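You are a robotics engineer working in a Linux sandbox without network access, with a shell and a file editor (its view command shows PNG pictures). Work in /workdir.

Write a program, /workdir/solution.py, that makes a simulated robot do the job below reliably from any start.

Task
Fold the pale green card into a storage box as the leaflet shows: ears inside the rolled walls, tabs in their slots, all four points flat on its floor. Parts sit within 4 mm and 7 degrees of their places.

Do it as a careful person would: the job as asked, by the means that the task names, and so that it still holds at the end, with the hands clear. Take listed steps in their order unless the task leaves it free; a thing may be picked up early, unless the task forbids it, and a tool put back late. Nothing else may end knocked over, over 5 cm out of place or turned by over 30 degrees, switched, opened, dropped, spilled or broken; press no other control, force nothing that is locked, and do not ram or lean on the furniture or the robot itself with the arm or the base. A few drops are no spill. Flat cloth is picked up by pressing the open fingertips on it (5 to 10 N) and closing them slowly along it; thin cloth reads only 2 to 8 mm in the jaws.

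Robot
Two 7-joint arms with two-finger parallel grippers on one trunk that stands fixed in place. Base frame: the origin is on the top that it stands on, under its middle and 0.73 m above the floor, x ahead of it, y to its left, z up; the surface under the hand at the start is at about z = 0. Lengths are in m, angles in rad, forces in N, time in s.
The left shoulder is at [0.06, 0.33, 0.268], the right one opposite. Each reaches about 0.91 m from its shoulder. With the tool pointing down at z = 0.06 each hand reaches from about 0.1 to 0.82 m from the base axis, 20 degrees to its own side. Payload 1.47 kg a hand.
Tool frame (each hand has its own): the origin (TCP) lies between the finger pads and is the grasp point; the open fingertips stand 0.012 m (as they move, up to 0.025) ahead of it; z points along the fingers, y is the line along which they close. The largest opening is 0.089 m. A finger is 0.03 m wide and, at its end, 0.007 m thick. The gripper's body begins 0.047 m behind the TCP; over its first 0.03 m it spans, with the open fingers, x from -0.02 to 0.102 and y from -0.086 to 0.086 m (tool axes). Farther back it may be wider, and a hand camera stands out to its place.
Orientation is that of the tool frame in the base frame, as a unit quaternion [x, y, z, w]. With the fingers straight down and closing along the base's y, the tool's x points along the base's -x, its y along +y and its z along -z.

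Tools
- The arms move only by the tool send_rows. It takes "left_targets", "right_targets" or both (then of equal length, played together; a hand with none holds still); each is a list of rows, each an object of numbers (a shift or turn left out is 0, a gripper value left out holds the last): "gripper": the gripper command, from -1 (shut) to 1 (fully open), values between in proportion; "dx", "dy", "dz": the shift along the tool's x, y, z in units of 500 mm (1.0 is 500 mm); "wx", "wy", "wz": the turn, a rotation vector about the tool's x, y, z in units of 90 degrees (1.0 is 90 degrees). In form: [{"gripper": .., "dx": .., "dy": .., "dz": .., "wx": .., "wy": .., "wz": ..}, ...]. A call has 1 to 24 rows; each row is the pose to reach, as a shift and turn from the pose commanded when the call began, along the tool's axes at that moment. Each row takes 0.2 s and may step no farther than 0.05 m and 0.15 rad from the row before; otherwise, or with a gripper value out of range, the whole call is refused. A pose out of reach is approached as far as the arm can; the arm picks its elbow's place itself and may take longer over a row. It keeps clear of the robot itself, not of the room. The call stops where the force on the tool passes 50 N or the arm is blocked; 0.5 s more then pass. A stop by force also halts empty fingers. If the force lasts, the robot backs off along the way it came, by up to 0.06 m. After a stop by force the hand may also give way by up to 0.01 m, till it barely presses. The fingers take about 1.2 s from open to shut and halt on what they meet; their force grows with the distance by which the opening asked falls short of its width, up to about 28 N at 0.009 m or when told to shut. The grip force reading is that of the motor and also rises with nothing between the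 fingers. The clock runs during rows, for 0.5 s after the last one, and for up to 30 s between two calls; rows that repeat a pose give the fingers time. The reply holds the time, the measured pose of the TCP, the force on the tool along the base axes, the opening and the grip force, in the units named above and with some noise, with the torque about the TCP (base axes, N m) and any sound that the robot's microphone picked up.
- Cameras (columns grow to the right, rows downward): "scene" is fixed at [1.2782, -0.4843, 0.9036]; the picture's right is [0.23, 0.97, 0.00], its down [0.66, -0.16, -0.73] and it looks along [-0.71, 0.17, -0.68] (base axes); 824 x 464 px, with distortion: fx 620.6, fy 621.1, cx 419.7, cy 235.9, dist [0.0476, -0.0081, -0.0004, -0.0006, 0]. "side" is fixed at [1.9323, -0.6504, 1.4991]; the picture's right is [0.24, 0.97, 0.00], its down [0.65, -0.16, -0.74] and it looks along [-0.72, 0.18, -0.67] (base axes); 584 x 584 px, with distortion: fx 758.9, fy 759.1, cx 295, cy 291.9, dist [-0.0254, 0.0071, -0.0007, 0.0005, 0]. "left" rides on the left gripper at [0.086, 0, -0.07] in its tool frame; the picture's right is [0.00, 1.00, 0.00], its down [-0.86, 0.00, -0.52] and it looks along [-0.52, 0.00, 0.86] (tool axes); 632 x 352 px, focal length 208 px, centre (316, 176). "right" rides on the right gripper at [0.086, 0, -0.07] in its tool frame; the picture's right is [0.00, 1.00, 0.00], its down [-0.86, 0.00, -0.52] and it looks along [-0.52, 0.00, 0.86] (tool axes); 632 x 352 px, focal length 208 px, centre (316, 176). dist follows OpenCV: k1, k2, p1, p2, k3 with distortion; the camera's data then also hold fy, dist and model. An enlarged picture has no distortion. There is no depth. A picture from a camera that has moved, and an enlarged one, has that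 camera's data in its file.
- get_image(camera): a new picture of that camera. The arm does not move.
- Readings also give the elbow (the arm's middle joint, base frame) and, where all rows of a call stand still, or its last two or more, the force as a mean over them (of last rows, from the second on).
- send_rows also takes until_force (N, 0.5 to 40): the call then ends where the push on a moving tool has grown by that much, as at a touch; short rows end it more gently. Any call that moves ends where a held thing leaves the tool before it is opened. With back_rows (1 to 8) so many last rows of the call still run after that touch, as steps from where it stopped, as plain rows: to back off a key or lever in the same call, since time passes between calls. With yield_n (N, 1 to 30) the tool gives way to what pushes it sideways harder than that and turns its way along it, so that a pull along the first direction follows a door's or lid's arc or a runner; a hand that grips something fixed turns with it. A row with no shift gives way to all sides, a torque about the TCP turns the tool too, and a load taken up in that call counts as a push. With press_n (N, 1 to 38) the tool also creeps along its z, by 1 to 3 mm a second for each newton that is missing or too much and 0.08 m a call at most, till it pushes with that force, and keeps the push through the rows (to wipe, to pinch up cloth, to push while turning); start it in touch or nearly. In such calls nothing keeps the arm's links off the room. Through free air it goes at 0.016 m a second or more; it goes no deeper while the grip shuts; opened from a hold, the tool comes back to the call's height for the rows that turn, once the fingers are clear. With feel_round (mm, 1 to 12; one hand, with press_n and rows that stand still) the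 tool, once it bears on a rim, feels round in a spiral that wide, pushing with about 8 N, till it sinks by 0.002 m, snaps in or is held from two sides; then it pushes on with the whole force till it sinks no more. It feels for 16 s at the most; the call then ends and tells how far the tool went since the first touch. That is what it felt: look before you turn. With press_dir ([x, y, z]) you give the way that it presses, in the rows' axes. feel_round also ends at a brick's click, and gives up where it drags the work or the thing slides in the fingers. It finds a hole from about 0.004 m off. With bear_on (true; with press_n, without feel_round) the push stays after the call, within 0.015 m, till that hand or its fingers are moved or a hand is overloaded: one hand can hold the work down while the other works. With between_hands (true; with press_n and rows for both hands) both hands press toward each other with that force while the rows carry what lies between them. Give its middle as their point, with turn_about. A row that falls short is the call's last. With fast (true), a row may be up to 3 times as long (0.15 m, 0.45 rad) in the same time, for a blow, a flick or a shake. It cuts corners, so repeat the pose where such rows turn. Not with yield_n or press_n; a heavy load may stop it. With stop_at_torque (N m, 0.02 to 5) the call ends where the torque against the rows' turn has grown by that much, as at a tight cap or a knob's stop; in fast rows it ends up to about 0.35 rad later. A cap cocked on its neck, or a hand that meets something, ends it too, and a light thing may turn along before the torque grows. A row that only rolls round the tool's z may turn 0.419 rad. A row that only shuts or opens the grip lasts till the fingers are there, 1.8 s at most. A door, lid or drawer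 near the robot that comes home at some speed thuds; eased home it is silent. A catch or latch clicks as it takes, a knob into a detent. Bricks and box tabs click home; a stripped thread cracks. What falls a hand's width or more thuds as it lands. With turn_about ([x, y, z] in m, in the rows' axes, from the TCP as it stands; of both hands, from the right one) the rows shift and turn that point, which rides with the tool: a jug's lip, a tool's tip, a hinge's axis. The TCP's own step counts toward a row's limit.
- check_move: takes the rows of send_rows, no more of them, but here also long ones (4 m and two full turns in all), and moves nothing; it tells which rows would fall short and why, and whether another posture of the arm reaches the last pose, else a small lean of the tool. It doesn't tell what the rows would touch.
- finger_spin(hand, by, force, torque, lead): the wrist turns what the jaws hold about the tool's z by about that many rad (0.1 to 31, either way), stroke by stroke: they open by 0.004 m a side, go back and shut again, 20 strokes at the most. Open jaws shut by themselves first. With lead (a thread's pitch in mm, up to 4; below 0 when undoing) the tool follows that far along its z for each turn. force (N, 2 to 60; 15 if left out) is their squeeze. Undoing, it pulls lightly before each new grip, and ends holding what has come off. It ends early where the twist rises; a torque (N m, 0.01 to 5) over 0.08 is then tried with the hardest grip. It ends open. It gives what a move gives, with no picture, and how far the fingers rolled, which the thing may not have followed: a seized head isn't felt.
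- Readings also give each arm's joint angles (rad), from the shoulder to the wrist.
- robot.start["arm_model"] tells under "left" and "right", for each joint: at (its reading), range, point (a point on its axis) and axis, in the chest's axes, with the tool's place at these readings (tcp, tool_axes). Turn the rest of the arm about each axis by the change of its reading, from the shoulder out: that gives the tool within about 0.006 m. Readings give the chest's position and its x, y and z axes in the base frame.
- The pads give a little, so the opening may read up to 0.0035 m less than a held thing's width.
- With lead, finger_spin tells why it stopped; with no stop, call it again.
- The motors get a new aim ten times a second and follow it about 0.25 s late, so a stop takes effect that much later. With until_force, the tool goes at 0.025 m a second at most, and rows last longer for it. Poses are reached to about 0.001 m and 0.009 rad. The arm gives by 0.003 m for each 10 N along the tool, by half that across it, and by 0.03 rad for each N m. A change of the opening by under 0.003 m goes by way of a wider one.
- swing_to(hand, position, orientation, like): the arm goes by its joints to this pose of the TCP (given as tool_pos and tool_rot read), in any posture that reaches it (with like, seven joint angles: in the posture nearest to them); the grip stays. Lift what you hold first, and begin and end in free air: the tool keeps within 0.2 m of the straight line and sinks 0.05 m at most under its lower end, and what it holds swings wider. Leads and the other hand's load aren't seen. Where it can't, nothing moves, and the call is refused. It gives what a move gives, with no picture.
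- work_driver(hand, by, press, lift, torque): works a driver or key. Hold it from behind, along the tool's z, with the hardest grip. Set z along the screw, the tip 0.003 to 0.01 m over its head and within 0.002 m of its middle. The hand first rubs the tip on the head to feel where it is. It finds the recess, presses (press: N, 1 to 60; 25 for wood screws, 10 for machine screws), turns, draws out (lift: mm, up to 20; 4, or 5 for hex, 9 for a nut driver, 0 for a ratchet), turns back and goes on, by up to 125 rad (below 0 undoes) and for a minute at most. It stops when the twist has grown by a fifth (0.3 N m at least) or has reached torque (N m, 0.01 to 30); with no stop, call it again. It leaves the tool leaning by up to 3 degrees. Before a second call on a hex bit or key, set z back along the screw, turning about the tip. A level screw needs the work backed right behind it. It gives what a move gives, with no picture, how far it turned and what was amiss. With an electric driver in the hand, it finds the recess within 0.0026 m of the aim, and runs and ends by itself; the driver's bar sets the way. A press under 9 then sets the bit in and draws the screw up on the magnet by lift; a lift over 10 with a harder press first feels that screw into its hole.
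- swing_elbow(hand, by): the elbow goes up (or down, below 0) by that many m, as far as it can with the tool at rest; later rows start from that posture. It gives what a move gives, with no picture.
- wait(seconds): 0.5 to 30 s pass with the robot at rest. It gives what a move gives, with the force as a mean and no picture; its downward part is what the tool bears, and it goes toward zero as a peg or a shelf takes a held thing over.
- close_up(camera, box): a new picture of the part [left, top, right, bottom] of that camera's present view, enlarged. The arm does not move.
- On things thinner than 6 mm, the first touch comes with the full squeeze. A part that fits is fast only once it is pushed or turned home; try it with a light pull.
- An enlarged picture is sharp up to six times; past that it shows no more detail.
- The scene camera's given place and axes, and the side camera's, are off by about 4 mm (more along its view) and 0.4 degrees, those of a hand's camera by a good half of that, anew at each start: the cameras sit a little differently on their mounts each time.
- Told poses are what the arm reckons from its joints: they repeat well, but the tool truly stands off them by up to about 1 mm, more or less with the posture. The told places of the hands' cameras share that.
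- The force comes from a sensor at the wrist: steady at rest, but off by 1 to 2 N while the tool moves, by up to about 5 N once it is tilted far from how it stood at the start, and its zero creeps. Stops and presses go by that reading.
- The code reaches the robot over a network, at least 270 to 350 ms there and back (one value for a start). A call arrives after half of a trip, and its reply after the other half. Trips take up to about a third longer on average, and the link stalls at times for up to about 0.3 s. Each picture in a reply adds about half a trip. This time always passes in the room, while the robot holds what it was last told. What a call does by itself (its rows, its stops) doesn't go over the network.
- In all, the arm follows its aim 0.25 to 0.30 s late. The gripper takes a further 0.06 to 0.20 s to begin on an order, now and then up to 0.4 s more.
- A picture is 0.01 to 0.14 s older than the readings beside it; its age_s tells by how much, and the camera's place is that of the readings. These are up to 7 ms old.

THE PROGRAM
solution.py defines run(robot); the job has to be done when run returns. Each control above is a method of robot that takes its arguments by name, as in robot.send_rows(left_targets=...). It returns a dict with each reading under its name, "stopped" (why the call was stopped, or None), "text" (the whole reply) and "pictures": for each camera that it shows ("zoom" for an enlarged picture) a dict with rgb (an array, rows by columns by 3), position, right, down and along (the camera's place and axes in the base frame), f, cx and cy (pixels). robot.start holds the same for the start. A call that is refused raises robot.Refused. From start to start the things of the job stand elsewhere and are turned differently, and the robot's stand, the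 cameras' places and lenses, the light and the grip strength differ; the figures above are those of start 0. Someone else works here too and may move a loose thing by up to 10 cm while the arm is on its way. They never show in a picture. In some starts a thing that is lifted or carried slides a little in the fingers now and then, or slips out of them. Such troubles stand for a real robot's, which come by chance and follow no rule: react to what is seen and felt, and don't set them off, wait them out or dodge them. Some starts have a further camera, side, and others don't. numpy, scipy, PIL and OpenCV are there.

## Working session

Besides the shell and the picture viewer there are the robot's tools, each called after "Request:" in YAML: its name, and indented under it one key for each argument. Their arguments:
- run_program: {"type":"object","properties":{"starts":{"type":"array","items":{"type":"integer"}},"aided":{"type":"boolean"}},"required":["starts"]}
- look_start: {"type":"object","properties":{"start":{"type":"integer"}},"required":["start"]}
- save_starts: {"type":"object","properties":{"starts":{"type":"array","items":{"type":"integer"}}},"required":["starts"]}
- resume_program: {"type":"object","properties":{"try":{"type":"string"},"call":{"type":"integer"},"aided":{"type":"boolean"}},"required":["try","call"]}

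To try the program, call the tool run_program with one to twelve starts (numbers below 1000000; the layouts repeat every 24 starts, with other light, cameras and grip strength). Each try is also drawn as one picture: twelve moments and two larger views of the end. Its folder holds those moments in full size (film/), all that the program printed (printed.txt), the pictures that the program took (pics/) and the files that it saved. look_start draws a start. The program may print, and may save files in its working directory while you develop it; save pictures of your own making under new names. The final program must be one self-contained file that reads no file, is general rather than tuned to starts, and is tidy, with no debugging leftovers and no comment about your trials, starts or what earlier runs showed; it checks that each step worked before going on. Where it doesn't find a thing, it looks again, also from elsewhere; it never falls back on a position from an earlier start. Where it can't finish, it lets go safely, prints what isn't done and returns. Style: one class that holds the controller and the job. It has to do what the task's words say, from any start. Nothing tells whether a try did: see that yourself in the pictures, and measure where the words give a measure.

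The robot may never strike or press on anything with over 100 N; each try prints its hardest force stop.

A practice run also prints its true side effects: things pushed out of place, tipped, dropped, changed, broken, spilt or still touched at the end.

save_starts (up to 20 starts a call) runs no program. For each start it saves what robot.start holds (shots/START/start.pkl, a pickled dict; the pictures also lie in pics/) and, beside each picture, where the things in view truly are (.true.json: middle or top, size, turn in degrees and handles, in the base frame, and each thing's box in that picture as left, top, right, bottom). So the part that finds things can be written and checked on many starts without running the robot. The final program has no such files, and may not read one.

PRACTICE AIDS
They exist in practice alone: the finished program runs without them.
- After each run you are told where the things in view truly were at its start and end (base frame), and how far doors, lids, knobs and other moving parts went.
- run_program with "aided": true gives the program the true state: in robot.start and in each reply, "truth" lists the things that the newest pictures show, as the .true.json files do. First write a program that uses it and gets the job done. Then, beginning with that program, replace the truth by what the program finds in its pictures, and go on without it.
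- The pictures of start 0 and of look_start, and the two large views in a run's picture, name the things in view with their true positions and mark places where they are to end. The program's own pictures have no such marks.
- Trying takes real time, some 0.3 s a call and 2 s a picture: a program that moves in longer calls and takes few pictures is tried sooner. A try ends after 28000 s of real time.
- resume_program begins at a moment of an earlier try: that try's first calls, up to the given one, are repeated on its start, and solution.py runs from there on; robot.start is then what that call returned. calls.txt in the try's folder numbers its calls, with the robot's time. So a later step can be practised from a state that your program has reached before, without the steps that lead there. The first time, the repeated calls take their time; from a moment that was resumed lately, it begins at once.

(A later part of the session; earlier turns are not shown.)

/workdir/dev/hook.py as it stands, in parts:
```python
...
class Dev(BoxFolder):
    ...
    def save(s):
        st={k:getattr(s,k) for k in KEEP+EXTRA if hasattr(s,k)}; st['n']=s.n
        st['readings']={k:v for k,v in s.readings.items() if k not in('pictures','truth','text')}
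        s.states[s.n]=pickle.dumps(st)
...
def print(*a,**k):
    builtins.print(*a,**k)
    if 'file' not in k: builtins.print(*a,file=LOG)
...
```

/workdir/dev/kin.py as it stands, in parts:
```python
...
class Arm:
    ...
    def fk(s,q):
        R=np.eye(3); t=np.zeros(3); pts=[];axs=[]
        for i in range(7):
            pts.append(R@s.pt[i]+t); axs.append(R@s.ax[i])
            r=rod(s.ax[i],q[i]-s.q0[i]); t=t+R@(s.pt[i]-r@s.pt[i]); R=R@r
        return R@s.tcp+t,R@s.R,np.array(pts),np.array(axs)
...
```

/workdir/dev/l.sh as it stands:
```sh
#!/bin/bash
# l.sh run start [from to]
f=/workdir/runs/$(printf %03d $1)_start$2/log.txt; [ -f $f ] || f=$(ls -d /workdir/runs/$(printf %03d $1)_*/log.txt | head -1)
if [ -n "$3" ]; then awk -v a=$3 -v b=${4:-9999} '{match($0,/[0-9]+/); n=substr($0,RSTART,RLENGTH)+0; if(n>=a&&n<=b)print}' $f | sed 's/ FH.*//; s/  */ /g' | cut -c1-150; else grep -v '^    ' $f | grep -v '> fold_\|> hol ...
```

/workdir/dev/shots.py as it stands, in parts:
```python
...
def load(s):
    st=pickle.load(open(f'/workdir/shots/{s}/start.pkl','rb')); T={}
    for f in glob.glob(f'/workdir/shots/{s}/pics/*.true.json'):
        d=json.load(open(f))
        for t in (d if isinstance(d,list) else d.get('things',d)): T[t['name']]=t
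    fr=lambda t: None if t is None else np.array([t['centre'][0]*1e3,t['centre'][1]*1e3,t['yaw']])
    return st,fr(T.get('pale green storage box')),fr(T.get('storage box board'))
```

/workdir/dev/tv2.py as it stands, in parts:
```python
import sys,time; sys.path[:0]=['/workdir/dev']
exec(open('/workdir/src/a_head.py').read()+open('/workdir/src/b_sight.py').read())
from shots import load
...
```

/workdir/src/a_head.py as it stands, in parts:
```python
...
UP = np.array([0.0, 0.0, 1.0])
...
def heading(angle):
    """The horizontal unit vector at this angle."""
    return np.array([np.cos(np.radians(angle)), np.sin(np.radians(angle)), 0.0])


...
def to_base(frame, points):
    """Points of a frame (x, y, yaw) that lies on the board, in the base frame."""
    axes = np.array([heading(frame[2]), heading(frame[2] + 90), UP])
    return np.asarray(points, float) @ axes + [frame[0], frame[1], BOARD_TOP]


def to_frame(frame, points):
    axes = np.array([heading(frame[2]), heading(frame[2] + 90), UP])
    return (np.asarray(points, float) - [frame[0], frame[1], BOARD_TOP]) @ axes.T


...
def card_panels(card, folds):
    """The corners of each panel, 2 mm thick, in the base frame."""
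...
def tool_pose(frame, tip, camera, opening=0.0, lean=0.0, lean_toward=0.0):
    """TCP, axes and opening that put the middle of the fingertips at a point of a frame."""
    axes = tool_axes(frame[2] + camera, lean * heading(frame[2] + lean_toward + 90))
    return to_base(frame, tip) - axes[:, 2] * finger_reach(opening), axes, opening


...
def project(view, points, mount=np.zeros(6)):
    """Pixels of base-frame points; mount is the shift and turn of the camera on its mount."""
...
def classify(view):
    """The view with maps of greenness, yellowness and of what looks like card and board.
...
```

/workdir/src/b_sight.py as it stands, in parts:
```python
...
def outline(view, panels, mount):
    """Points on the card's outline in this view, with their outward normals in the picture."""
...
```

```bash
cd /workdir && dev/l.sh 52 0 98 133; echo; dev/l.sh 52 2 78 90; echo;  dev/l.sh 52 4 100 110
```

```text
 [98] r tip [113.6 0.1 57.5] err [3.4 0.2 6.6] F [ 2.4 -0.6 10.3] o 2.0
 [99] snap l:0,39,45,7,84,86
 [100] r tip [114.4 0.1 55.8] err [0. 0. 0.] F [ 2.3 -0.6 12.2] o 2.0
 [101] snap l:0,19,65,7,84,86
 [102] r tip [107.2 0.2 54.7] err [-1.1 0.2 0.8] F [ 0.1 -0.3 14.6] o 2.0
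 [103] snap l:0,2,91,-3,84,86
 [104] r tip [59.6 -0. 24.1] err [-3.4 0.1 -7.8] F [ 4. -1.2 1.4] o 2.0
 [105] snap l:14,54,112,-110,84,86
 [106] r tip [81.3 -0.1 48.8] err [-5.1 -0. -7.9] F [-0.4 0.4 0.6] o 2.0
 [108] r tip [38.8 -0.2 68.5] err [-4.1 -0.2 -7.4] F [-0.1 -1.7 0.2] o 2.0
 [109] snap l:55,33,74,-77,84,86
 [110] r tip [ 39.4 -0.1 140. ] err [-3.6 -0.1 -7.6] F [-0.1 -0.2 0.2] o 49.6
 [111] snap l:48,?,64,-66,84,86
 [112] l tip [-34.8 -1.8 37.3] err [ -2. 3.1 -12.6] F [0. 0.3 1.4] o 0.0
 [113] l tip [-35.3 -1.6 84.5] err [-0.5 0.2 0.8] F [0. 0.3 1.2] o 0.0
 [114] l tip [-204.6 333.3 163.7] err [ 0.4 0.8 -0.8] F [0.3 0.3 0. ] o 0.0
 [115] l tip [-205.2 332.2 165. ] err [ 0. -0.4 0.5] F [ 0.1 0.3 -0.2] o 0.0
 [116] r tip [ -3.3 -0.2 183.5] err [-2.8 -0.2 -7.5] F [ 0.1 -0.2 0. ] o 0.0
 [117] r tip [ 0.5 0.2 190.9] err [ 0.6 0.3 -0.1] F [-0.3 -0.4 -0.1] o 0.0
[118 t270] look q[0.93] card [ -3.3 -84.9 -133.3] err [ 0.2 -0.2 -0.1] l:48,28,64,-66,84,86
[118] > roll_flap [0]
 [119] r tip [164.4 -0.6 150.5] err [ 0.4 -0.5 0.4] F [-0. -0.3 0.2] o 88.4
 [120] snap l:48,28,64,-66,84,86
 [121] r tip [164.7 0.3 150.3] err [0.7 0.3 0.2] F [ 0.1 -0.1 -0.1] o 88.4
 [122] r tip [114.8 0.6 80.6] err [-0.2 0.6 0.5] F [-0.1 -0.2 0. ] o 88.4
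 [123] r tip [58.6 0.2 37. ] err [ 0.1 0.3 -0.1] F [-0. -0.2 0.6] o 88.4
 [125] r tip [50.4 0.4 10.1] err [-0. 0.4 0.1] F [-0.2 -0.4 0.3] o 12.8
 [126] snap l:77,47,134,-73,84,86
 [127] r tip [53.5 0. 6.9] err [1. 0.1 4. ] F [-2.4 0. 8.4] o 8.0
 [128] snap l:84,56,126,-82,84,86
 [129] r tip [53.6 0. 5.5] err [0. 0. 0.] F [-3. -0.5 9.9] o 8.0
 [130] snap l:84,75,108,-84,84,86
 [131] r tip [56.9 -0.7 95.2] err [-0.6 -0.8 -4.8] F [-0.3 -0.1 0.1] o 45.2
 [132] snap l:49,42,78,-62,84,86
[132] !! roll_flap: the tab did not click
[132] !! fold_flap: the tab did not click
 [133] snap fail l:49,42,78,-62,84,86
END 133 l:49,42,78,-62,84,86 [45. 0. 0. 0.]

 [79] snap l:0,0,0,90,84,84
 <80> hardest press of base, trunk or arm so far: 31 N
 <81> hardest press of base, trunk or arm so far: 31 N
 [81] r tip [112.7 0.4 53.5] err [2.5 0.4 3.7] F [ 1.6 -1.2 11.1] o 1.9
 [82] snap l:0,3,85,3,84,84
 <83> hardest press of base, trunk or arm so far: 31 N
 [83] r tip [113. 0.5 53.4] err [0. 0. 0.] F [ 2.1 -1.5 11.7] o 1.9
 [84] snap l:0,1,86,4,84,84
 <85> hardest press of base, trunk or arm so far: 31 N
 <86> hardest press of base, trunk or arm so far: 31 N
 [86] r tip [39.1 0.3 67.4] err [-3.7 0.3 -7.3] F [0.3 1.5 0.2] o 1.9
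 [87] snap l:57,14,91,-77,84,84
 <88> hardest press of base, trunk or arm so far: 31 N
 [88] r tip [ 40.6 0.1 139. ] err [-2.4 0.2 -7.4] F [ 0.2 -0.1 -0.5] o 49.6
 [89] snap l:48,?,51,-56,84,84
 <90> hardest press of base, trunk or arm so far: 31 N
 [90] l tip [-34.2 -0.3 35.2] err [ -2.4 4.1 -14.5] F [-0.5 -0.1 -0.7] o 0.0

 [100] l tip [114.5 -0.4 79.8] err [-0.5 -0.4 -0.1] F [-0. 0.4 0.2] o 87.9
 [101] l tip [57.1 -0.2 37.6] err [-1.3 -0.1 0.5] F [-0.2 -0.1 0.7] o 88.4
 [103] l tip [49.9 -0. 8.3] err [-0.5 0. 1.3] F [-0.3 0.3 3.6] o 13.3
 [104] snap l:88,46,126,-75,81,85
 [105] l tip [51.5 -0.1 6.3] err [-0.9 -0.1 3.3] F [-0.9 1.9 6.8] o 6.8
 [106] snap l:89,68,112,-86,81,85
 <107> heard: click
 [107] l tip [52.7 -0.1 4.3] err [0. 0. 0.] F [-2.1 3.9 12.3] o 6.5
 [108] snap l:88,91,91,-89,81,85
 [109] l tip [56.5 0.4 95.2] err [-1.1 0.3 -4.8] F [-0.2 -0.1 -0.1] o 45.2
 [110] snap l:88,91,88,-87,81,85
```

```bash
cd /workdir && ls runs/052_start0/pics | grep zoom.png | tr '\n' ' '; ls runs/052_start4/pics | grep zoom.png | tr '\n' ' '; cat dev/mont.py
```

```text
123_zoom.png 126_zoom.png 129_zoom.png 131_zoom.png 133_zoom.png 138_zoom.png 140_zoom.png 150_zoom.png 157_zoom.png 159_zoom.png 161_zoom.png 164_zoom.png 165_zoom.png 103_zoom.png 106_zoom.png 109_zoom.png 112_zoom.png 115_zoom.png 125_zoom.png 132_zoom.png 134_zoom.png 137_zoom.png 139_zoom.png 145_zoom.png 154_zoom.png 156_zoom.png 164_zoom.png 169_zoom.png 172_zoom.png 242_zoom.png 245_zoom.png 248_zoom.png 251_zoom.png 253_zoom.png 262_zoom.png 268_zoom.png 270_zoom.png 272_zoom.png 274_zoom.png 276_zoom.png import sys,glob
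from PIL import Image, ImageDraw
def mont(files,out,cols=3,w=640):
    ims=[Image.open(f).convert('RGB') for f in files]
    h=max(int(i.height*w/i.width) for i in ims)
    h=min(h,int(w*0.7))
    W=Image.new('RGB',(cols*w,h*((len(ims)+cols-1)//cols)))
    for k,(i,f) in enumerate(zip(ims,files)):
        sc=min(w/i.width,h/i.height); i=i.resize((int(i.width*sc),int(i.height*sc)),Image.LANCZOS)
        ImageDraw.Draw(i).text((3,3),f.split('/')[-1],fill=(255,0,0))
        W.paste(i,((k%cols)*w,(k//cols)*h))
    W.save(out)
if __name__=='__main__':
    mont(sys.argv[3:],'/workdir/pics/m.png',int(sys.argv[1]),int(sys.argv[2]))
```

```bash
cd /workdir && grep -n 'hardest' runs/052_start*/log.txt | awk -F: '{print $1}' | uniq -c; grep -E '^ +\[(7[0-9]|8[0-3])\]|<(7[0-9]|80)>' runs/052_start2/log.txt | sed 's/  */ /g' | cut -c1-190; sed -n '76,84p' runs/052_start2/calls.txt | cut -c1-200
```

```text
     35 runs/052_start2/log.txt
 <70> the right upper arm leant on something, up to 6 N | hardest press of base, trunk or arm so far: 31 N
 [70] r tip [221.1 3. 25.1] err [-0.9 -0.4 -2. ] F [-0.3 -0.1 -0.4] o 0.0 FH [-0.4 -0.4 12.2] q [ 0.7 -0.7 1.2 0.3]
 <71> the right upper arm leant on something, up to 6 N | hardest press of base, trunk or arm so far: 31 N
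 [71] r tip [221.3 2.9 44.8] err [-0.7 -0.5 -1.8] F [ 0.1 -0.4 -0.2] o 0.0 FH [-0.5 -0.3 12.4] q [ 0.7 -0.7 1.2 0.3]
 <72> hardest press of base, trunk or arm so far: 31 N
 [72] r tip [178.1 0.3 48.3] err [-0.9 0.4 -1.6] F [ 0.3 -0.1 0.2] o 59.5 FH [-0.2 -0.6 12.3] q [ 0.5 -0.4 1. 1.8]
 <73> hardest press of base, trunk or arm so far: 31 N
 [73] r tip [179. -0.4 49. ] err [-0. -0.4 -0.9] F [ 0.3 -0.4 -0.2] o 59.5 FH [-0.3 -0.6 12.2] q [ 0.5 -0.4 1. 1.8]
 <74> hardest press of base, trunk or arm so far: 31 N
 [74] r tip [176. -0. 5.1] err [ 0.1 -0.1 -0.8] F [ 0. -0.2 -0.2] o 59.5 FH [-0.2 -0.8 12.1] q [ 0.5 -0.4 0.9 1.8]
 <75> hardest press of base, trunk or arm so far: 31 N
 [75] r tip [129.1 -0.2 12.9] err [ 0.7 -0.3 -0.1] F [ 1. -0.5 0. ] o 60.0 FH [-0.3 -0.3 12.3] q [ 0.5 -0.4 0.8 1.9]
 <76> hardest press of base, trunk or arm so far: 31 N
 [76] r tip [157.7 -0.2 12.9] err [ 0.7 -0.4 0. ] F [ 2.7 -0.1 0.1] o 1.9 FH [-0.3 -0.3 12.2] q [ 0.5 -0.4 0.9 1.8]
 <77> hardest press of base, trunk or arm so far: 31 N
 [77] r tip [158.1 -0.4 5.9] err [0. 0. 0.] F [-0.8 -1. 6. ] o 1.9 FH [-0.5 -0.2 12.2] q [ 0.5 -0.4 0.9 1.9]
 [79] snap l:0,0,0,90,84,84
 <80> hardest press of base, trunk or arm so far: 31 N
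 [81] r tip [112.7 0.4 53.5] err [2.5 0.4 3.7] F [ 1.6 -1.2 11.1] o 1.9 FH [-0.9 -0.1 12.5] q [ 0.5 -0.4 0.9 1.8]
 [82] snap l:0,3,85,3,84,84
 [83] r tip [113. 0.5 53.4] err [0. 0. 0.] F [ 2.1 -1.5 11.7] o 1.9 FH [-0.8 -0.1 12.3] q [ 0.5 -0.4 0.9 1.8]
76 178.5 s send_rows
77 180.6 s send_rows
78 181.0 s get_image
79 181.6 s close_up
80 187.5 s send_rows
81 189.7 s send_rows
82 190.1 s close_up
83 193.2 s send_rows
84 193.5 s close_up
```

```bash
cd /workdir && python dev/mont.py 3 520 runs/052_start0/pics/{126,133,157,161}_zoom.png runs/052_start4/pics/{134,272}_zoom.png
```

```text
(no output)
```

View /workdir/pics/m.png

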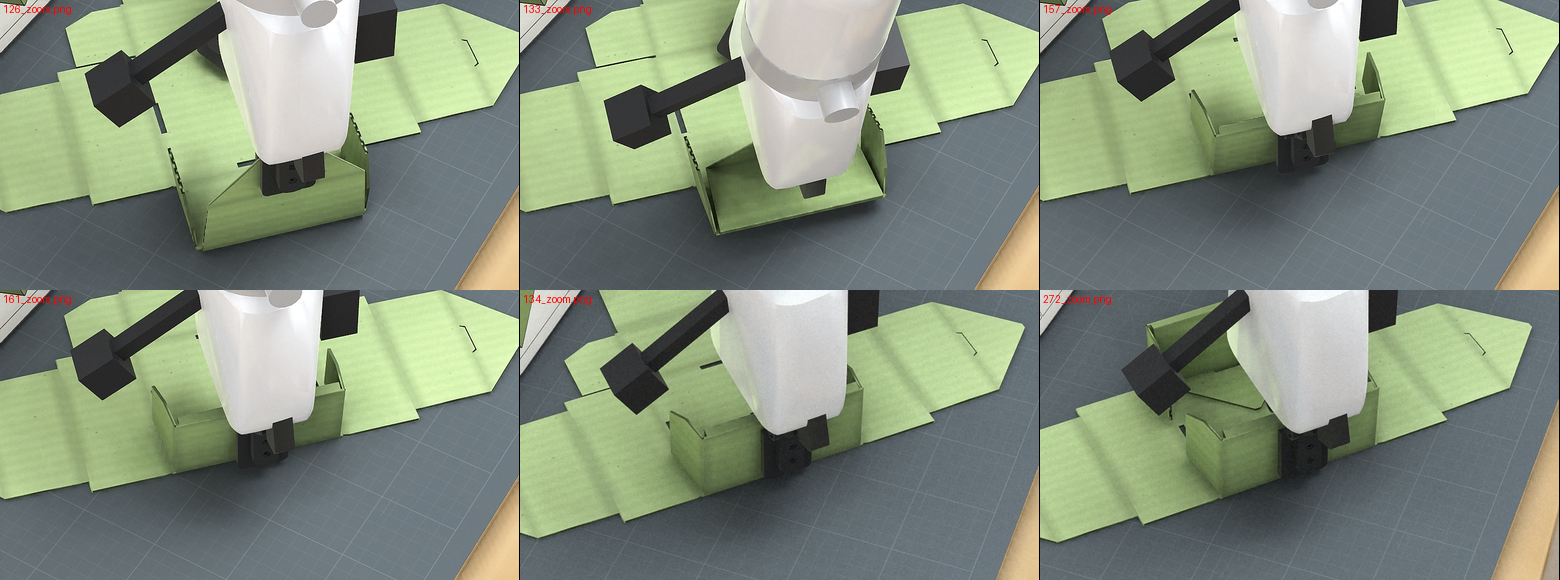

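```bash
cd /workdir && grep -n -B12 -m1 'hardest' runs/052_start2/log.txt | sed 's/  */ /g' | cut -c1-200;  grep -E '<(6[0-9]|70)>' runs/052_start2/log.txt | cut -c1-160; cat dev/q.py; python - <<'E'
import pickle,numpy as np
np.set_printoptions(precision=2,suppress=True,linewidth=200)
S=pickle.load(open('/workdir/runs/052_start2/states.pkl','rb'))
for n in sorted(S):
    if 55<=n<=76:
        r=pickle.loads(S[n])['readings']; print(n,np.array(r['right_joint angles']),r['right_elbow'],np.array(r['right_tool_pos']),'L',r['left_elbow'])
E
ls runs/052_start2/film
```

```text
56- [53] r tip [ 70.3 100.6 18.2] err [0.2 0.6 0.4] F [0.4 1.9 0.7] o 0.0 FH [ 0.1 -1. 11.7] q [ 0.7 -0.5 0.8 2.1]
57- [55] r tip [70.2 44.4 17.6] err [ 0.2 -0.2 0.1] F [-0. 0.2 0.3] o 0.0 FH [-0.1 -0.6 12. ] q [ 0.7 -0.5 0.8 2. ]
58- [56] r tip [70.8 99.6 60. ] err [ 0.8 -0.4 -0.4] F [ 0.1 -0.5 0. ] o 0.0 FH [ 0. -0.8 12. ] q [ 0.8 -0.4 0.9 2.1]
59- [57] r tip [ 70.1 99.7 136.5] err [ 0.1 -0.3 -0.1] F [ 0.3 -0.6 -0.4] o 0.0 FH [-0.3 -0.4 12.1] q [ 0.8 -0.3 1. 2. ]
60- [58] r tip [ 20.6 0.1 190.8] err [ 0.6 0.2 -0.2] F [ 0.1 -0.1 -0.1] o 0.0 FH [ 0. -0.6 11.9] q [ 1.1 -0. 1.1 0.1]
61- [59] r tip [ 19.6 -0.4 191. ] err [-0.4 -0.4 0. ] F [-0.1 0.2 -0.3] o 0.0 FH [-0.3 -0. 11.9] q [ 1.1 -0. 1.1 0. ]
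62-[60 t141] fold_ears q[0.98] ears [84. 84.] card [ 1.3 -82.5 -133.4] err [-0.6 1. 0.2] l:0,?,?,?,84,84
63-[60] > pinch_point [0]
64- [61] r tip [225.4 3.8 60.4] err [0.4 0.2 0.4] F [ 0.2 -0.3 -0.3] o 0.0 FH [-0.2 -0.5 12. ] q [ 0.8 -0.7 1.3 0.3]
65- [62] r tip [224. 3.6 59.7] err [-0.9 0.3 -0.3] F [ 0.3 -0.3 -0.3] o 0.0 FH [-0.2 -0.7 12.2] q [ 0.8 -0.7 1.3 0.3]
66- <63> the right upper arm leant on something, up to 28 N
67- [63] r tip [225. 3.3 7.3] err [-0. -0.1 1.3] F [ 0. -0.6 0. ] o 0.0 FH [-0.2 -0.8 11.8] q [ 0.7 -0.7 1.2 0.3]
68: <64> the right upper arm leant on something, up to 31 N | hardest press of base, trunk or arm so far: 31 N
  <63> the right upper arm leant on something, up to 28 N
  <64> the right upper arm leant on something, up to 31 N | hardest press of base, trunk or arm so far: 31 N
  <65> the right upper arm leant on something, up to 30 N | hardest press of base, trunk or arm so far: 31 N
  <66> the right upper arm leant on something, up to 23 N | hardest press of base, trunk or arm so far: 31 N
  <67> the right upper arm leant on something, up to 20 N | hardest press of base, trunk or arm so far: 31 N
  <68> the right upper arm leant on something, up to 18 N | hardest press of base, trunk or arm so far: 31 N
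  <69> the right upper arm leant on something, up to 16 N | hardest press of base, trunk or arm so far: 31 N
  <70> the right upper arm leant on something, up to 6 N | hardest press of base, trunk or arm so far: 31 N
import sys,glob,pickle,numpy as np
np.set_printoptions(precision=2,suppress=True,linewidth=200)
S=pickle.load(open(glob.glob(f'/workdir/runs/{int(sys.argv[1]):03d}_*/states.pkl')[0],'rb'))
lo,hi=(int(sys.argv[2]),int(sys.argv[3])) if len(sys.argv)>2 else (0,9999)
for n in sorted(S):
    if lo<=n<=hi:
        s=pickle.loads(S[n]); r=s['readings']
        print(n,*[f"{h[0]} {np.array(r[h+'_joint angles'])} e{np.array(r[h+'_elbow'])}" for h in ('left','right')])
55 [-0.57  0.55  0.69  2.   -0.5   0.77  2.02] [0.237, -0.4029, 0.4958] [ 0.58 -0.29  0.05] L [0.2121, 0.1001, 0.3799]
56 [-0.5   0.5   0.76  1.94 -0.45  0.87  2.08] [0.2299, -0.3831, 0.5071] [ 0.59 -0.23  0.09] L [0.2121, 0.1001, 0.3799]
57 [-0.55  0.37  0.82  1.87 -0.31  1.03  2.  ] [0.1989, -0.3689, 0.5281] [ 0.58 -0.23  0.17] L [0.2121, 0.1001, 0.3799]
58 [-1.12  0.04  1.13  2.04 -0.04  1.09  0.06] [0.117, -0.3389, 0.5599] [ 0.53 -0.33  0.22] L [0.211, 0.1001, 0.3801]
59 [-1.12  0.03  1.13  2.04 -0.03  1.09  0.05] [0.1159, -0.3369, 0.56] [ 0.53 -0.33  0.22] L [0.212, 0.1001, 0.3799]
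60 [-1.12  0.03  1.13  2.04 -0.03  1.09  0.05] [0.1159, -0.3369, 0.56] [ 0.53 -0.33  0.22] L [0.212, 0.1001, 0.3799]
61 [-0.43  1.02  0.77  1.11 -0.67  1.25  0.32] [0.32, -0.4079, 0.3899] [ 0.74 -0.33  0.09] L [0.212, 0.1001, 0.3799]
62 [-0.42  1.01  0.77  1.12 -0.68  1.25  0.32] [0.32, -0.407, 0.3909] [ 0.74 -0.33  0.09] L [0.212, 0.1001, 0.3799]
63 [-0.41  1.08  0.72  1.15 -0.7   1.15  0.34] [0.3271, -0.409, 0.3721] [ 0.74 -0.33  0.04] L [0.212, 0.1001, 0.3799]
64 [-0.41  1.09  0.72  1.14 -0.7   1.15  0.33] [0.3288, -0.4089, 0.369] [ 0.74 -0.33  0.04] L [0.212, 0.1001, 0.3799]
65 [-0.42  1.07  0.72  1.18 -0.7   1.13  0.34] [0.326, -0.4122, 0.3741] [ 0.73 -0.33  0.03] L [0.212, 0.1001, 0.3799]
66 [-0.43  1.06  0.72  1.2  -0.7   1.12  0.35] [0.325, -0.413, 0.376] [ 0.73 -0.33  0.03] L [0.212, 0.1001, 0.3799]
67 [-0.43  1.06  0.72  1.2  -0.7   1.12  0.35] [0.324, -0.413, 0.3771] [ 0.73 -0.33  0.03] L [0.212, 0.1001, 0.3799]
68 [-0.43  1.06  0.72  1.21 -0.7   1.11  0.35] [0.3229, -0.414, 0.3779] [ 0.73 -0.33  0.04] L [0.212, 0.1001, 0.3799]
69 [-0.47  0.96  0.75  1.29 -0.67  1.14  0.35] [0.3099, -0.4179, 0.4041] [ 0.72 -0.33  0.07] L [0.212, 0.1001, 0.3799]
70 [-0.42  1.03  0.72  1.17 -0.67  1.17  0.33] [0.3231, -0.4092, 0.3841] [ 0.73 -0.33  0.06] L [0.212, 0.1001, 0.3799]
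71 [-0.42  1.    0.73  1.16 -0.65  1.2   0.32] [0.3191, -0.4069, 0.3919] [ 0.73 -0.33  0.08] L [0.212, 0.1001, 0.3799]
72 [-0.39  0.77  0.52  1.47 -0.43  1.01  1.83] [0.2889, -0.3949, 0.4471] [ 0.69 -0.33  0.08] L [0.2111, 0.1001, 0.38]
73 [-0.39  0.77  0.52  1.47 -0.42  1.01  1.82] [0.2889, -0.397, 0.447] [ 0.69 -0.33  0.08] L [0.212, 0.0999, 0.38]
74 [-0.38  0.83  0.48  1.49 -0.44  0.93  1.84] [0.3, -0.3979, 0.4309] [ 0.69 -0.33  0.04] L [0.212, 0.0999, 0.38]
75 [-0.46  0.68  0.53  1.74 -0.43  0.84  1.86] [0.2689, -0.404, 0.467] [ 0.64 -0.33  0.04] L [0.212, 0.0999, 0.38]
76 [-0.41  0.75  0.51  1.61 -0.43  0.89  1.85] [0.284, -0.4009, 0.451] [ 0.67 -0.33  0.05] L [0.212, 0.0999, 0.38]
00_0s.png
01_25s.png
02_49s.png
03_60s.png
04_80s.png
05_96s.png
06_114s.png
07_140s.png
08_167s.png
09_181s.png
10_217s.png
11_248s.png
```

```bash
cd /workdir && cat dev/kin.py && cat > dev/clear.py <<'E'
import sys,glob,pickle,json,numpy as np
np.set_printoptions(precision=2,suppress=True,linewidth=200)
def leaflet(k):
    for f in glob.glob(f'/workdir/shots/{k%24}/pics/*scene*.true.json'):
        T=json.load(open(f)); T=T['things'] if isinstance(T,dict) else T
        for t in T:
            if 'leaflet' in t['name']: return t
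def ridge(t):
    c=np.array(t['centre']); yaw=np.radians(t.get('yaw',t.get('turn',0)))
    return np.array([c[0],c[1],0.2745])+np.linspace(-.21,.21,85)[:,None]*[np.cos(yaw),np.sin(yaw),0]
def seg(P,a,b):
    d=b-a; s=np.clip((P-a)@d/(d@d),0,1); return np.linalg.norm(P-a-s[:,None]*d,axis=1).min()
def upper(hand,q,R):
    sh=np.array([0.06,0.33 if hand=='left' else -0.33,0.268])
    d=np.array([np.cos(q[0])*np.sin(q[1]),np.sin(q[0])*np.sin(q[1]),np.cos(q[1])])
    return seg(R,sh,sh+0.293*d)
if __name__=='__main__':
    for run in sys.argv[1:]:
        k=int(run.split('start')[1]); R=ridge(leaflet(k)); S=pickle.load(open(f'/workdir/runs/{run}/states.pkl','rb'))
        for hand in ('left','right'):
            L=sorted((round(1000*upper(hand,pickle.loads(S[n])['readings'][hand+'_joint angles'],R)),n) for n in S)
            print(run,hand,L[:12])
E
python -c "
import sys; sys.path.insert(0,'dev'); import clear; print(clear.leaflet(2))"; python dev/clear.py 052_start2 052_start0 052_start17 052_start4
```

```text
import pickle,numpy as np
from scipy.spatial.transform import Rotation as Rot
np.set_printoptions(precision=3, suppress=True, linewidth=160)
ST=pickle.load(open('/workdir/shots/2/start.pkl','rb'))
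def rod(a,t):
    K=np.array([[0,-a[2],a[1]],[a[2],0,-a[0]],[-a[1],a[0],0]]); return np.eye(3)+np.sin(t)*K+(1-np.cos(t))*K@K
class Arm:
    def __init__(s,h,st=ST):
        m=st['arm_model'][h]; o=np.array(st['chest position'])
        s.q0=np.array(m['at']); s.lim=np.array(m['range']); s.pt=np.array(m['point'])+o
        s.ax=np.array(m['axis']); s.ax/=np.linalg.norm(s.ax,axis=1)[:,None]; s.tcp=np.array(m['tcp'])+o; s.R=np.array(m['tool_axes']).T
    def fk(s,q):
        R=np.eye(3); t=np.zeros(3); pts=[];axs=[]
        for i in range(7):
            pts.append(R@s.pt[i]+t); axs.append(R@s.ax[i])
            r=rod(s.ax[i],q[i]-s.q0[i]); t=t+R@(s.pt[i]-r@s.pt[i]); R=R@r
        return R@s.tcp+t,R@s.R,np.array(pts),np.array(axs)
    def ik(s,p,R,q=None,it=80,up=0.0):
        q=(s.q0 if q is None else q).copy()
        for _ in range(it):
            P,Q,pts,axs=s.fk(q)
            e=np.r_[p-P,0.3*Rot.from_matrix(R@Q.T).as_rotvec()]
            J=np.vstack([np.cross(axs,P-pts).T,0.3*axs.T])
            Ji=J.T@np.linalg.inv(J@J.T+2e-4*np.eye(6)); dq=Ji@e
            if up:
                g=np.r_[np.cross(axs[:3],pts[3]-pts[:3])[:,2],0,0,0,0]; dq+=up*(np.eye(7)-np.linalg.pinv(J)@J)@g
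            dq*=min(1,0.3/np.abs(dq).max())
            q=np.clip(q+dq,s.lim[:,0]+0.03,s.lim[:,1]-0.03)
            if np.abs(dq).max()<1e-4: break
        return q,np.linalg.norm(e)
if __name__=='__main__':
    for h in('left','right'):
        a=Arm(h); P,R,pts,axs=a.fk(np.zeros(7)); print(h,P,'\n',R,'\n',pts,'\n',axs)
    a=Arm('right'); print(a.fk(np.array([-2.042, -0.634, 2.032, 2.253, 0.857, 0.778, 2.531]))[:3])
{'name': 'storage box leaflet', 'centre': [0.331, -0.502, 0.142], 'size': [0.42, 0.193, 0.265], 'yaw': 133.0, 'tilt': 0, 'foot_top_z': [0.009, 0.274], 'box': [53, 22, 402, 360]}
052_start2 left [(684, 3), (684, 4), (684, 6), (684, 7), (684, 8), (684, 9), (684, 11), (684, 12), (684, 15), (684, 16), (684, 17), (687, 92)]
052_start2 right [(62, 64), (63, 63), (64, 65), (66, 66), (66, 67), (67, 68), (68, 70), (70, 61), (70, 62), (71, 71), (77, 69), (85, 74)]
052_start0 left [(694, 3), (694, 4), (694, 6), (694, 7), (694, 8), (694, 9), (694, 11), (694, 12), (694, 15), (694, 16), (694, 17), (696, 114)]
052_start0 right [(73, 81), (74, 80), (75, 82), (76, 83), (77, 84), (77, 85), (78, 87), (81, 78), (81, 88), (82, 79), (87, 86), (97, 91)]
052_start17 left [(712, 2), (712, 3), (712, 5), (712, 6), (712, 7), (712, 8), (712, 10), (712, 11), (712, 14), (712, 15), (712, 16), (713, 61)]
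052_start17 right [(91, 88), (93, 87), (94, 89), (95, 90), (96, 91), (96, 92), (99, 94), (103, 85), (103, 86), (104, 95), (112, 93), (128, 98)]
052_start4 left [(366, 64), (367, 65), (368, 63), (368, 66), (368, 67), (368, 68), (370, 29), (372, 28), (372, 30), (373, 31), (373, 32), (373, 33)]
052_start4 right [(337, 21), (339, 22), (339, 23), (339, 24), (339, 25), (339, 26), (339, 27), (339, 28), (339, 29), (339, 30), (339, 31), (339, 32)]
```

```bash
cd /workdir && cat > dev/clear2.py <<'E'
import sys; sys.path.insert(0,'/workdir/dev')
from clear import *
import kin
exec(open('/workdir/src/a_head.py').read())
np.set_printoptions(precision=2,suppress=True,linewidth=200)
A={h:kin.Arm(h) for h in ('left','right')}
def swivel(h,q):
    P,R,pts,axs=A[h].fk(np.array(q)); sh,el,wr=pts[1],pts[3],pts[5]
    d=(wr-sh)/np.linalg.norm(wr-sh); up=UP-d*d[2]; up/=np.linalg.norm(up); e=el-sh
    return np.degrees(np.arctan2(e@np.cross(d,up),e@up))
def solve(h,p,R,sw,q):
    def res(q):
        P,Q,_,_=A[h].fk(q); return np.r_[P-p,0.3*Rotation.from_matrix(R@Q.T).as_rotvec(),0.003*(swivel(h,q)-sw)]
    return least_squares(res,q).x
if __name__=='__main__':
    for run,ns in (('052_start2',(40,53,58,61,64,72,76,86,96,104)),('052_start0',(30,50,78,81,91,100,120)),('052_start17',(30,50,70,85,88,98,120))):
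        S=pickle.load(open(f'/workdir/runs/{run}/states.pkl','rb'))
        print(run,[(n,round(swivel('right',pickle.loads(S[n])['readings']['right_joint angles']))) for n in ns if n in S])
    for k in (0,2,3,5,6,7,8,11,12,14,15,17,18,20,21,22):
        t=leaflet(k); R=ridge(t); c=np.array(t['centre'])*1e3; b=np.r_[c[:2]-166*heading(t['yaw']+90)[:2],t['yaw']]
        sh=np.array([60,-330,268.]); out=[]
        for u in (0,35,70,100,130):
            st=np.r_[to_base(b,(u,-98,0))[:2],b[2]+225]
            p,Rt,_=tool_pose(st,(220,0,0),0)
            out.append((round(np.hypot(*(p-sh)[:2])),*[round(1e3*upper('right',solve('right',p/1e3,Rt,sw,np.array([-0.41,1.08,0.72,1.15,-0.7,1.15,0.34])),R)) for sw in (35,0)]))
        print(k,to_frame(b,sh)[:2].round(),out)
E
python dev/clear2.py
```

```text
052_start2 [(40, 17), (53, 20), (58, 2), (61, 37), (64, 36), (72, 20), (76, 19), (96, -3), (104, 14)]
052_start0 [(30, 4), (78, 9), (81, 9), (91, -4), (120, -5)]
052_start17 [(30, 12), (50, 13), (70, 17), (85, 27), (88, 27), (98, 12), (120, 4)]
0 [325. 235.] [(686, 55, 74), (662, 66, 85), (638, 73, 94), (620, 79, 101), (602, 83, 106)]
2 [311. 247.] [(684, 58, 68), (661, 68, 79), (638, 75, 88), (620, 79, 94), (603, 83, 99)]
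3 [323. 247.] [(692, 55, 70), (668, 67, 83), (646, 75, 93), (627, 81, 100), (609, 85, 106)]
5 [323. 253.] [(697, 55, 68), (673, 68, 83), (651, 77, 93), (632, 83, 101), (615, 87, 107)]
6 [335. 224.] [(685, 55, 80), (660, 66, 92), (637, 74, 101), (617, 79, 107), (599, 84, 112)]
7 [336. 226.] [(687, 55, 80), (662, 66, 92), (639, 74, 101), (619, 80, 107), (601, 84, 113)]
8 [340. 235.] [(696, 53, 77), (672, 66, 91), (648, 76, 102), (629, 82, 109), (611, 87, 115)]
11 [307. 231.] [(670, 55, 69), (646, 63, 78), (624, 69, 85), (605, 72, 90), (588, 76, 94)]
12 [328. 249.] [(698, 54, 69), (674, 67, 85), (651, 76, 96), (633, 83, 103), (615, 87, 109)]
14 [330. 249.] [(699, 53, 70), (675, 67, 85), (652, 76, 97), (633, 83, 104), (616, 88, 110)]
15 [327. 242.] [(692, 55, 72), (668, 66, 85), (645, 75, 95), (626, 81, 102), (608, 85, 108)]
17 [362. 273.] [(739, 26, 43), (715, 50, 74), (692, 74, 100), (673, 86, 114), (654, 96, 125)]
18 [339. 241.] [(699, 52, 74), (675, 66, 90), (652, 76, 101), (633, 83, 108), (614, 88, 115)]
20 [335. 219.] [(682, 56, 82), (657, 66, 93), (633, 73, 101), (613, 79, 107), (595, 83, 112)]
21 [333. 251.] [(702, 52, 69), (678, 67, 85), (656, 77, 97), (637, 84, 105), (619, 89, 112)]
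22 [338. 269.] [(719, 39, 53), (695, 65, 81), (673, 79, 97), (654, 87, 107), (637, 94, 115)]
```

```bash
cd /workdir
cat > dev/ov.py <<'E'
"""ov.py run_dir call : overlay of the fit on the last hand picture before that call"""
import sys,glob,json,pickle,numpy as np
from PIL import Image
exec(open('/workdir/src/a_head.py').read()); exec(open('/workdir/src/b_sight.py').read())
def load(f):
    v=json.load(open(f.replace('.png','.json'))); v['rgb']=np.array(Image.open(f).convert('RGB')); return classify(v)
def draw(v,card,folds,mount,out,sc=2):
    im=cv2.resize(v['rgb'],None,fx=sc,fy=sc,interpolation=cv2.INTER_CUBIC)
    P=card_panels(card,folds)
    pts,n=outline(v,P,mount)
    for u in project(v,pts,mount): cv2.circle(im,tuple(int(x) for x in (u+.5)*sc),1,(255,0,0),-1)
    Image.fromarray(im).save(out)
if __name__=='__main__':
    d='/workdir/runs/'+sys.argv[1]; S=pickle.load(open(d+'/states.pkl','rb'))
    for k,(pic,call) in enumerate(zip(sys.argv[2::2],sys.argv[3::2])):
        s=pickle.loads(S[int(call)]); v=load(glob.glob(f'{d}/pics/{int(pic):03d}_*.png')[0])
        draw(v,s['card'],s['folds'],s['mount'],f'/workdir/pics/o{k}.png')
E
ls runs/052_start4/pics | grep left.png | tr '\n' ' '; cat runs/052_start4/pics/259_left.json 2>/dev/null | head -c 400
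```

```text
000_left.png 013_left.png 017_left.png 022_left.png 033_left.png 080_left.png 123_left.png 143_left.png 162_left.png 176_left.png 185_left.png 224_left.png 259_left.png {"position": [0.4495, 0.4392, 0.2942], "right": [-0.054, -0.9985, -0.0003], "down": [-0.8529, 0.0459, 0.52], "along": [-0.5192, 0.0284, -0.8542], "f": 208.4, "cx": 316.0, "cy": 176.0, "age_s": 0.051}
```

```bash
cd /workdir && python dev/ov.py 052_start4 185 151 259 219 && python dev/mont.py 1 1264 pics/o0.png pics/o1.png
```

```text
(no output)
```

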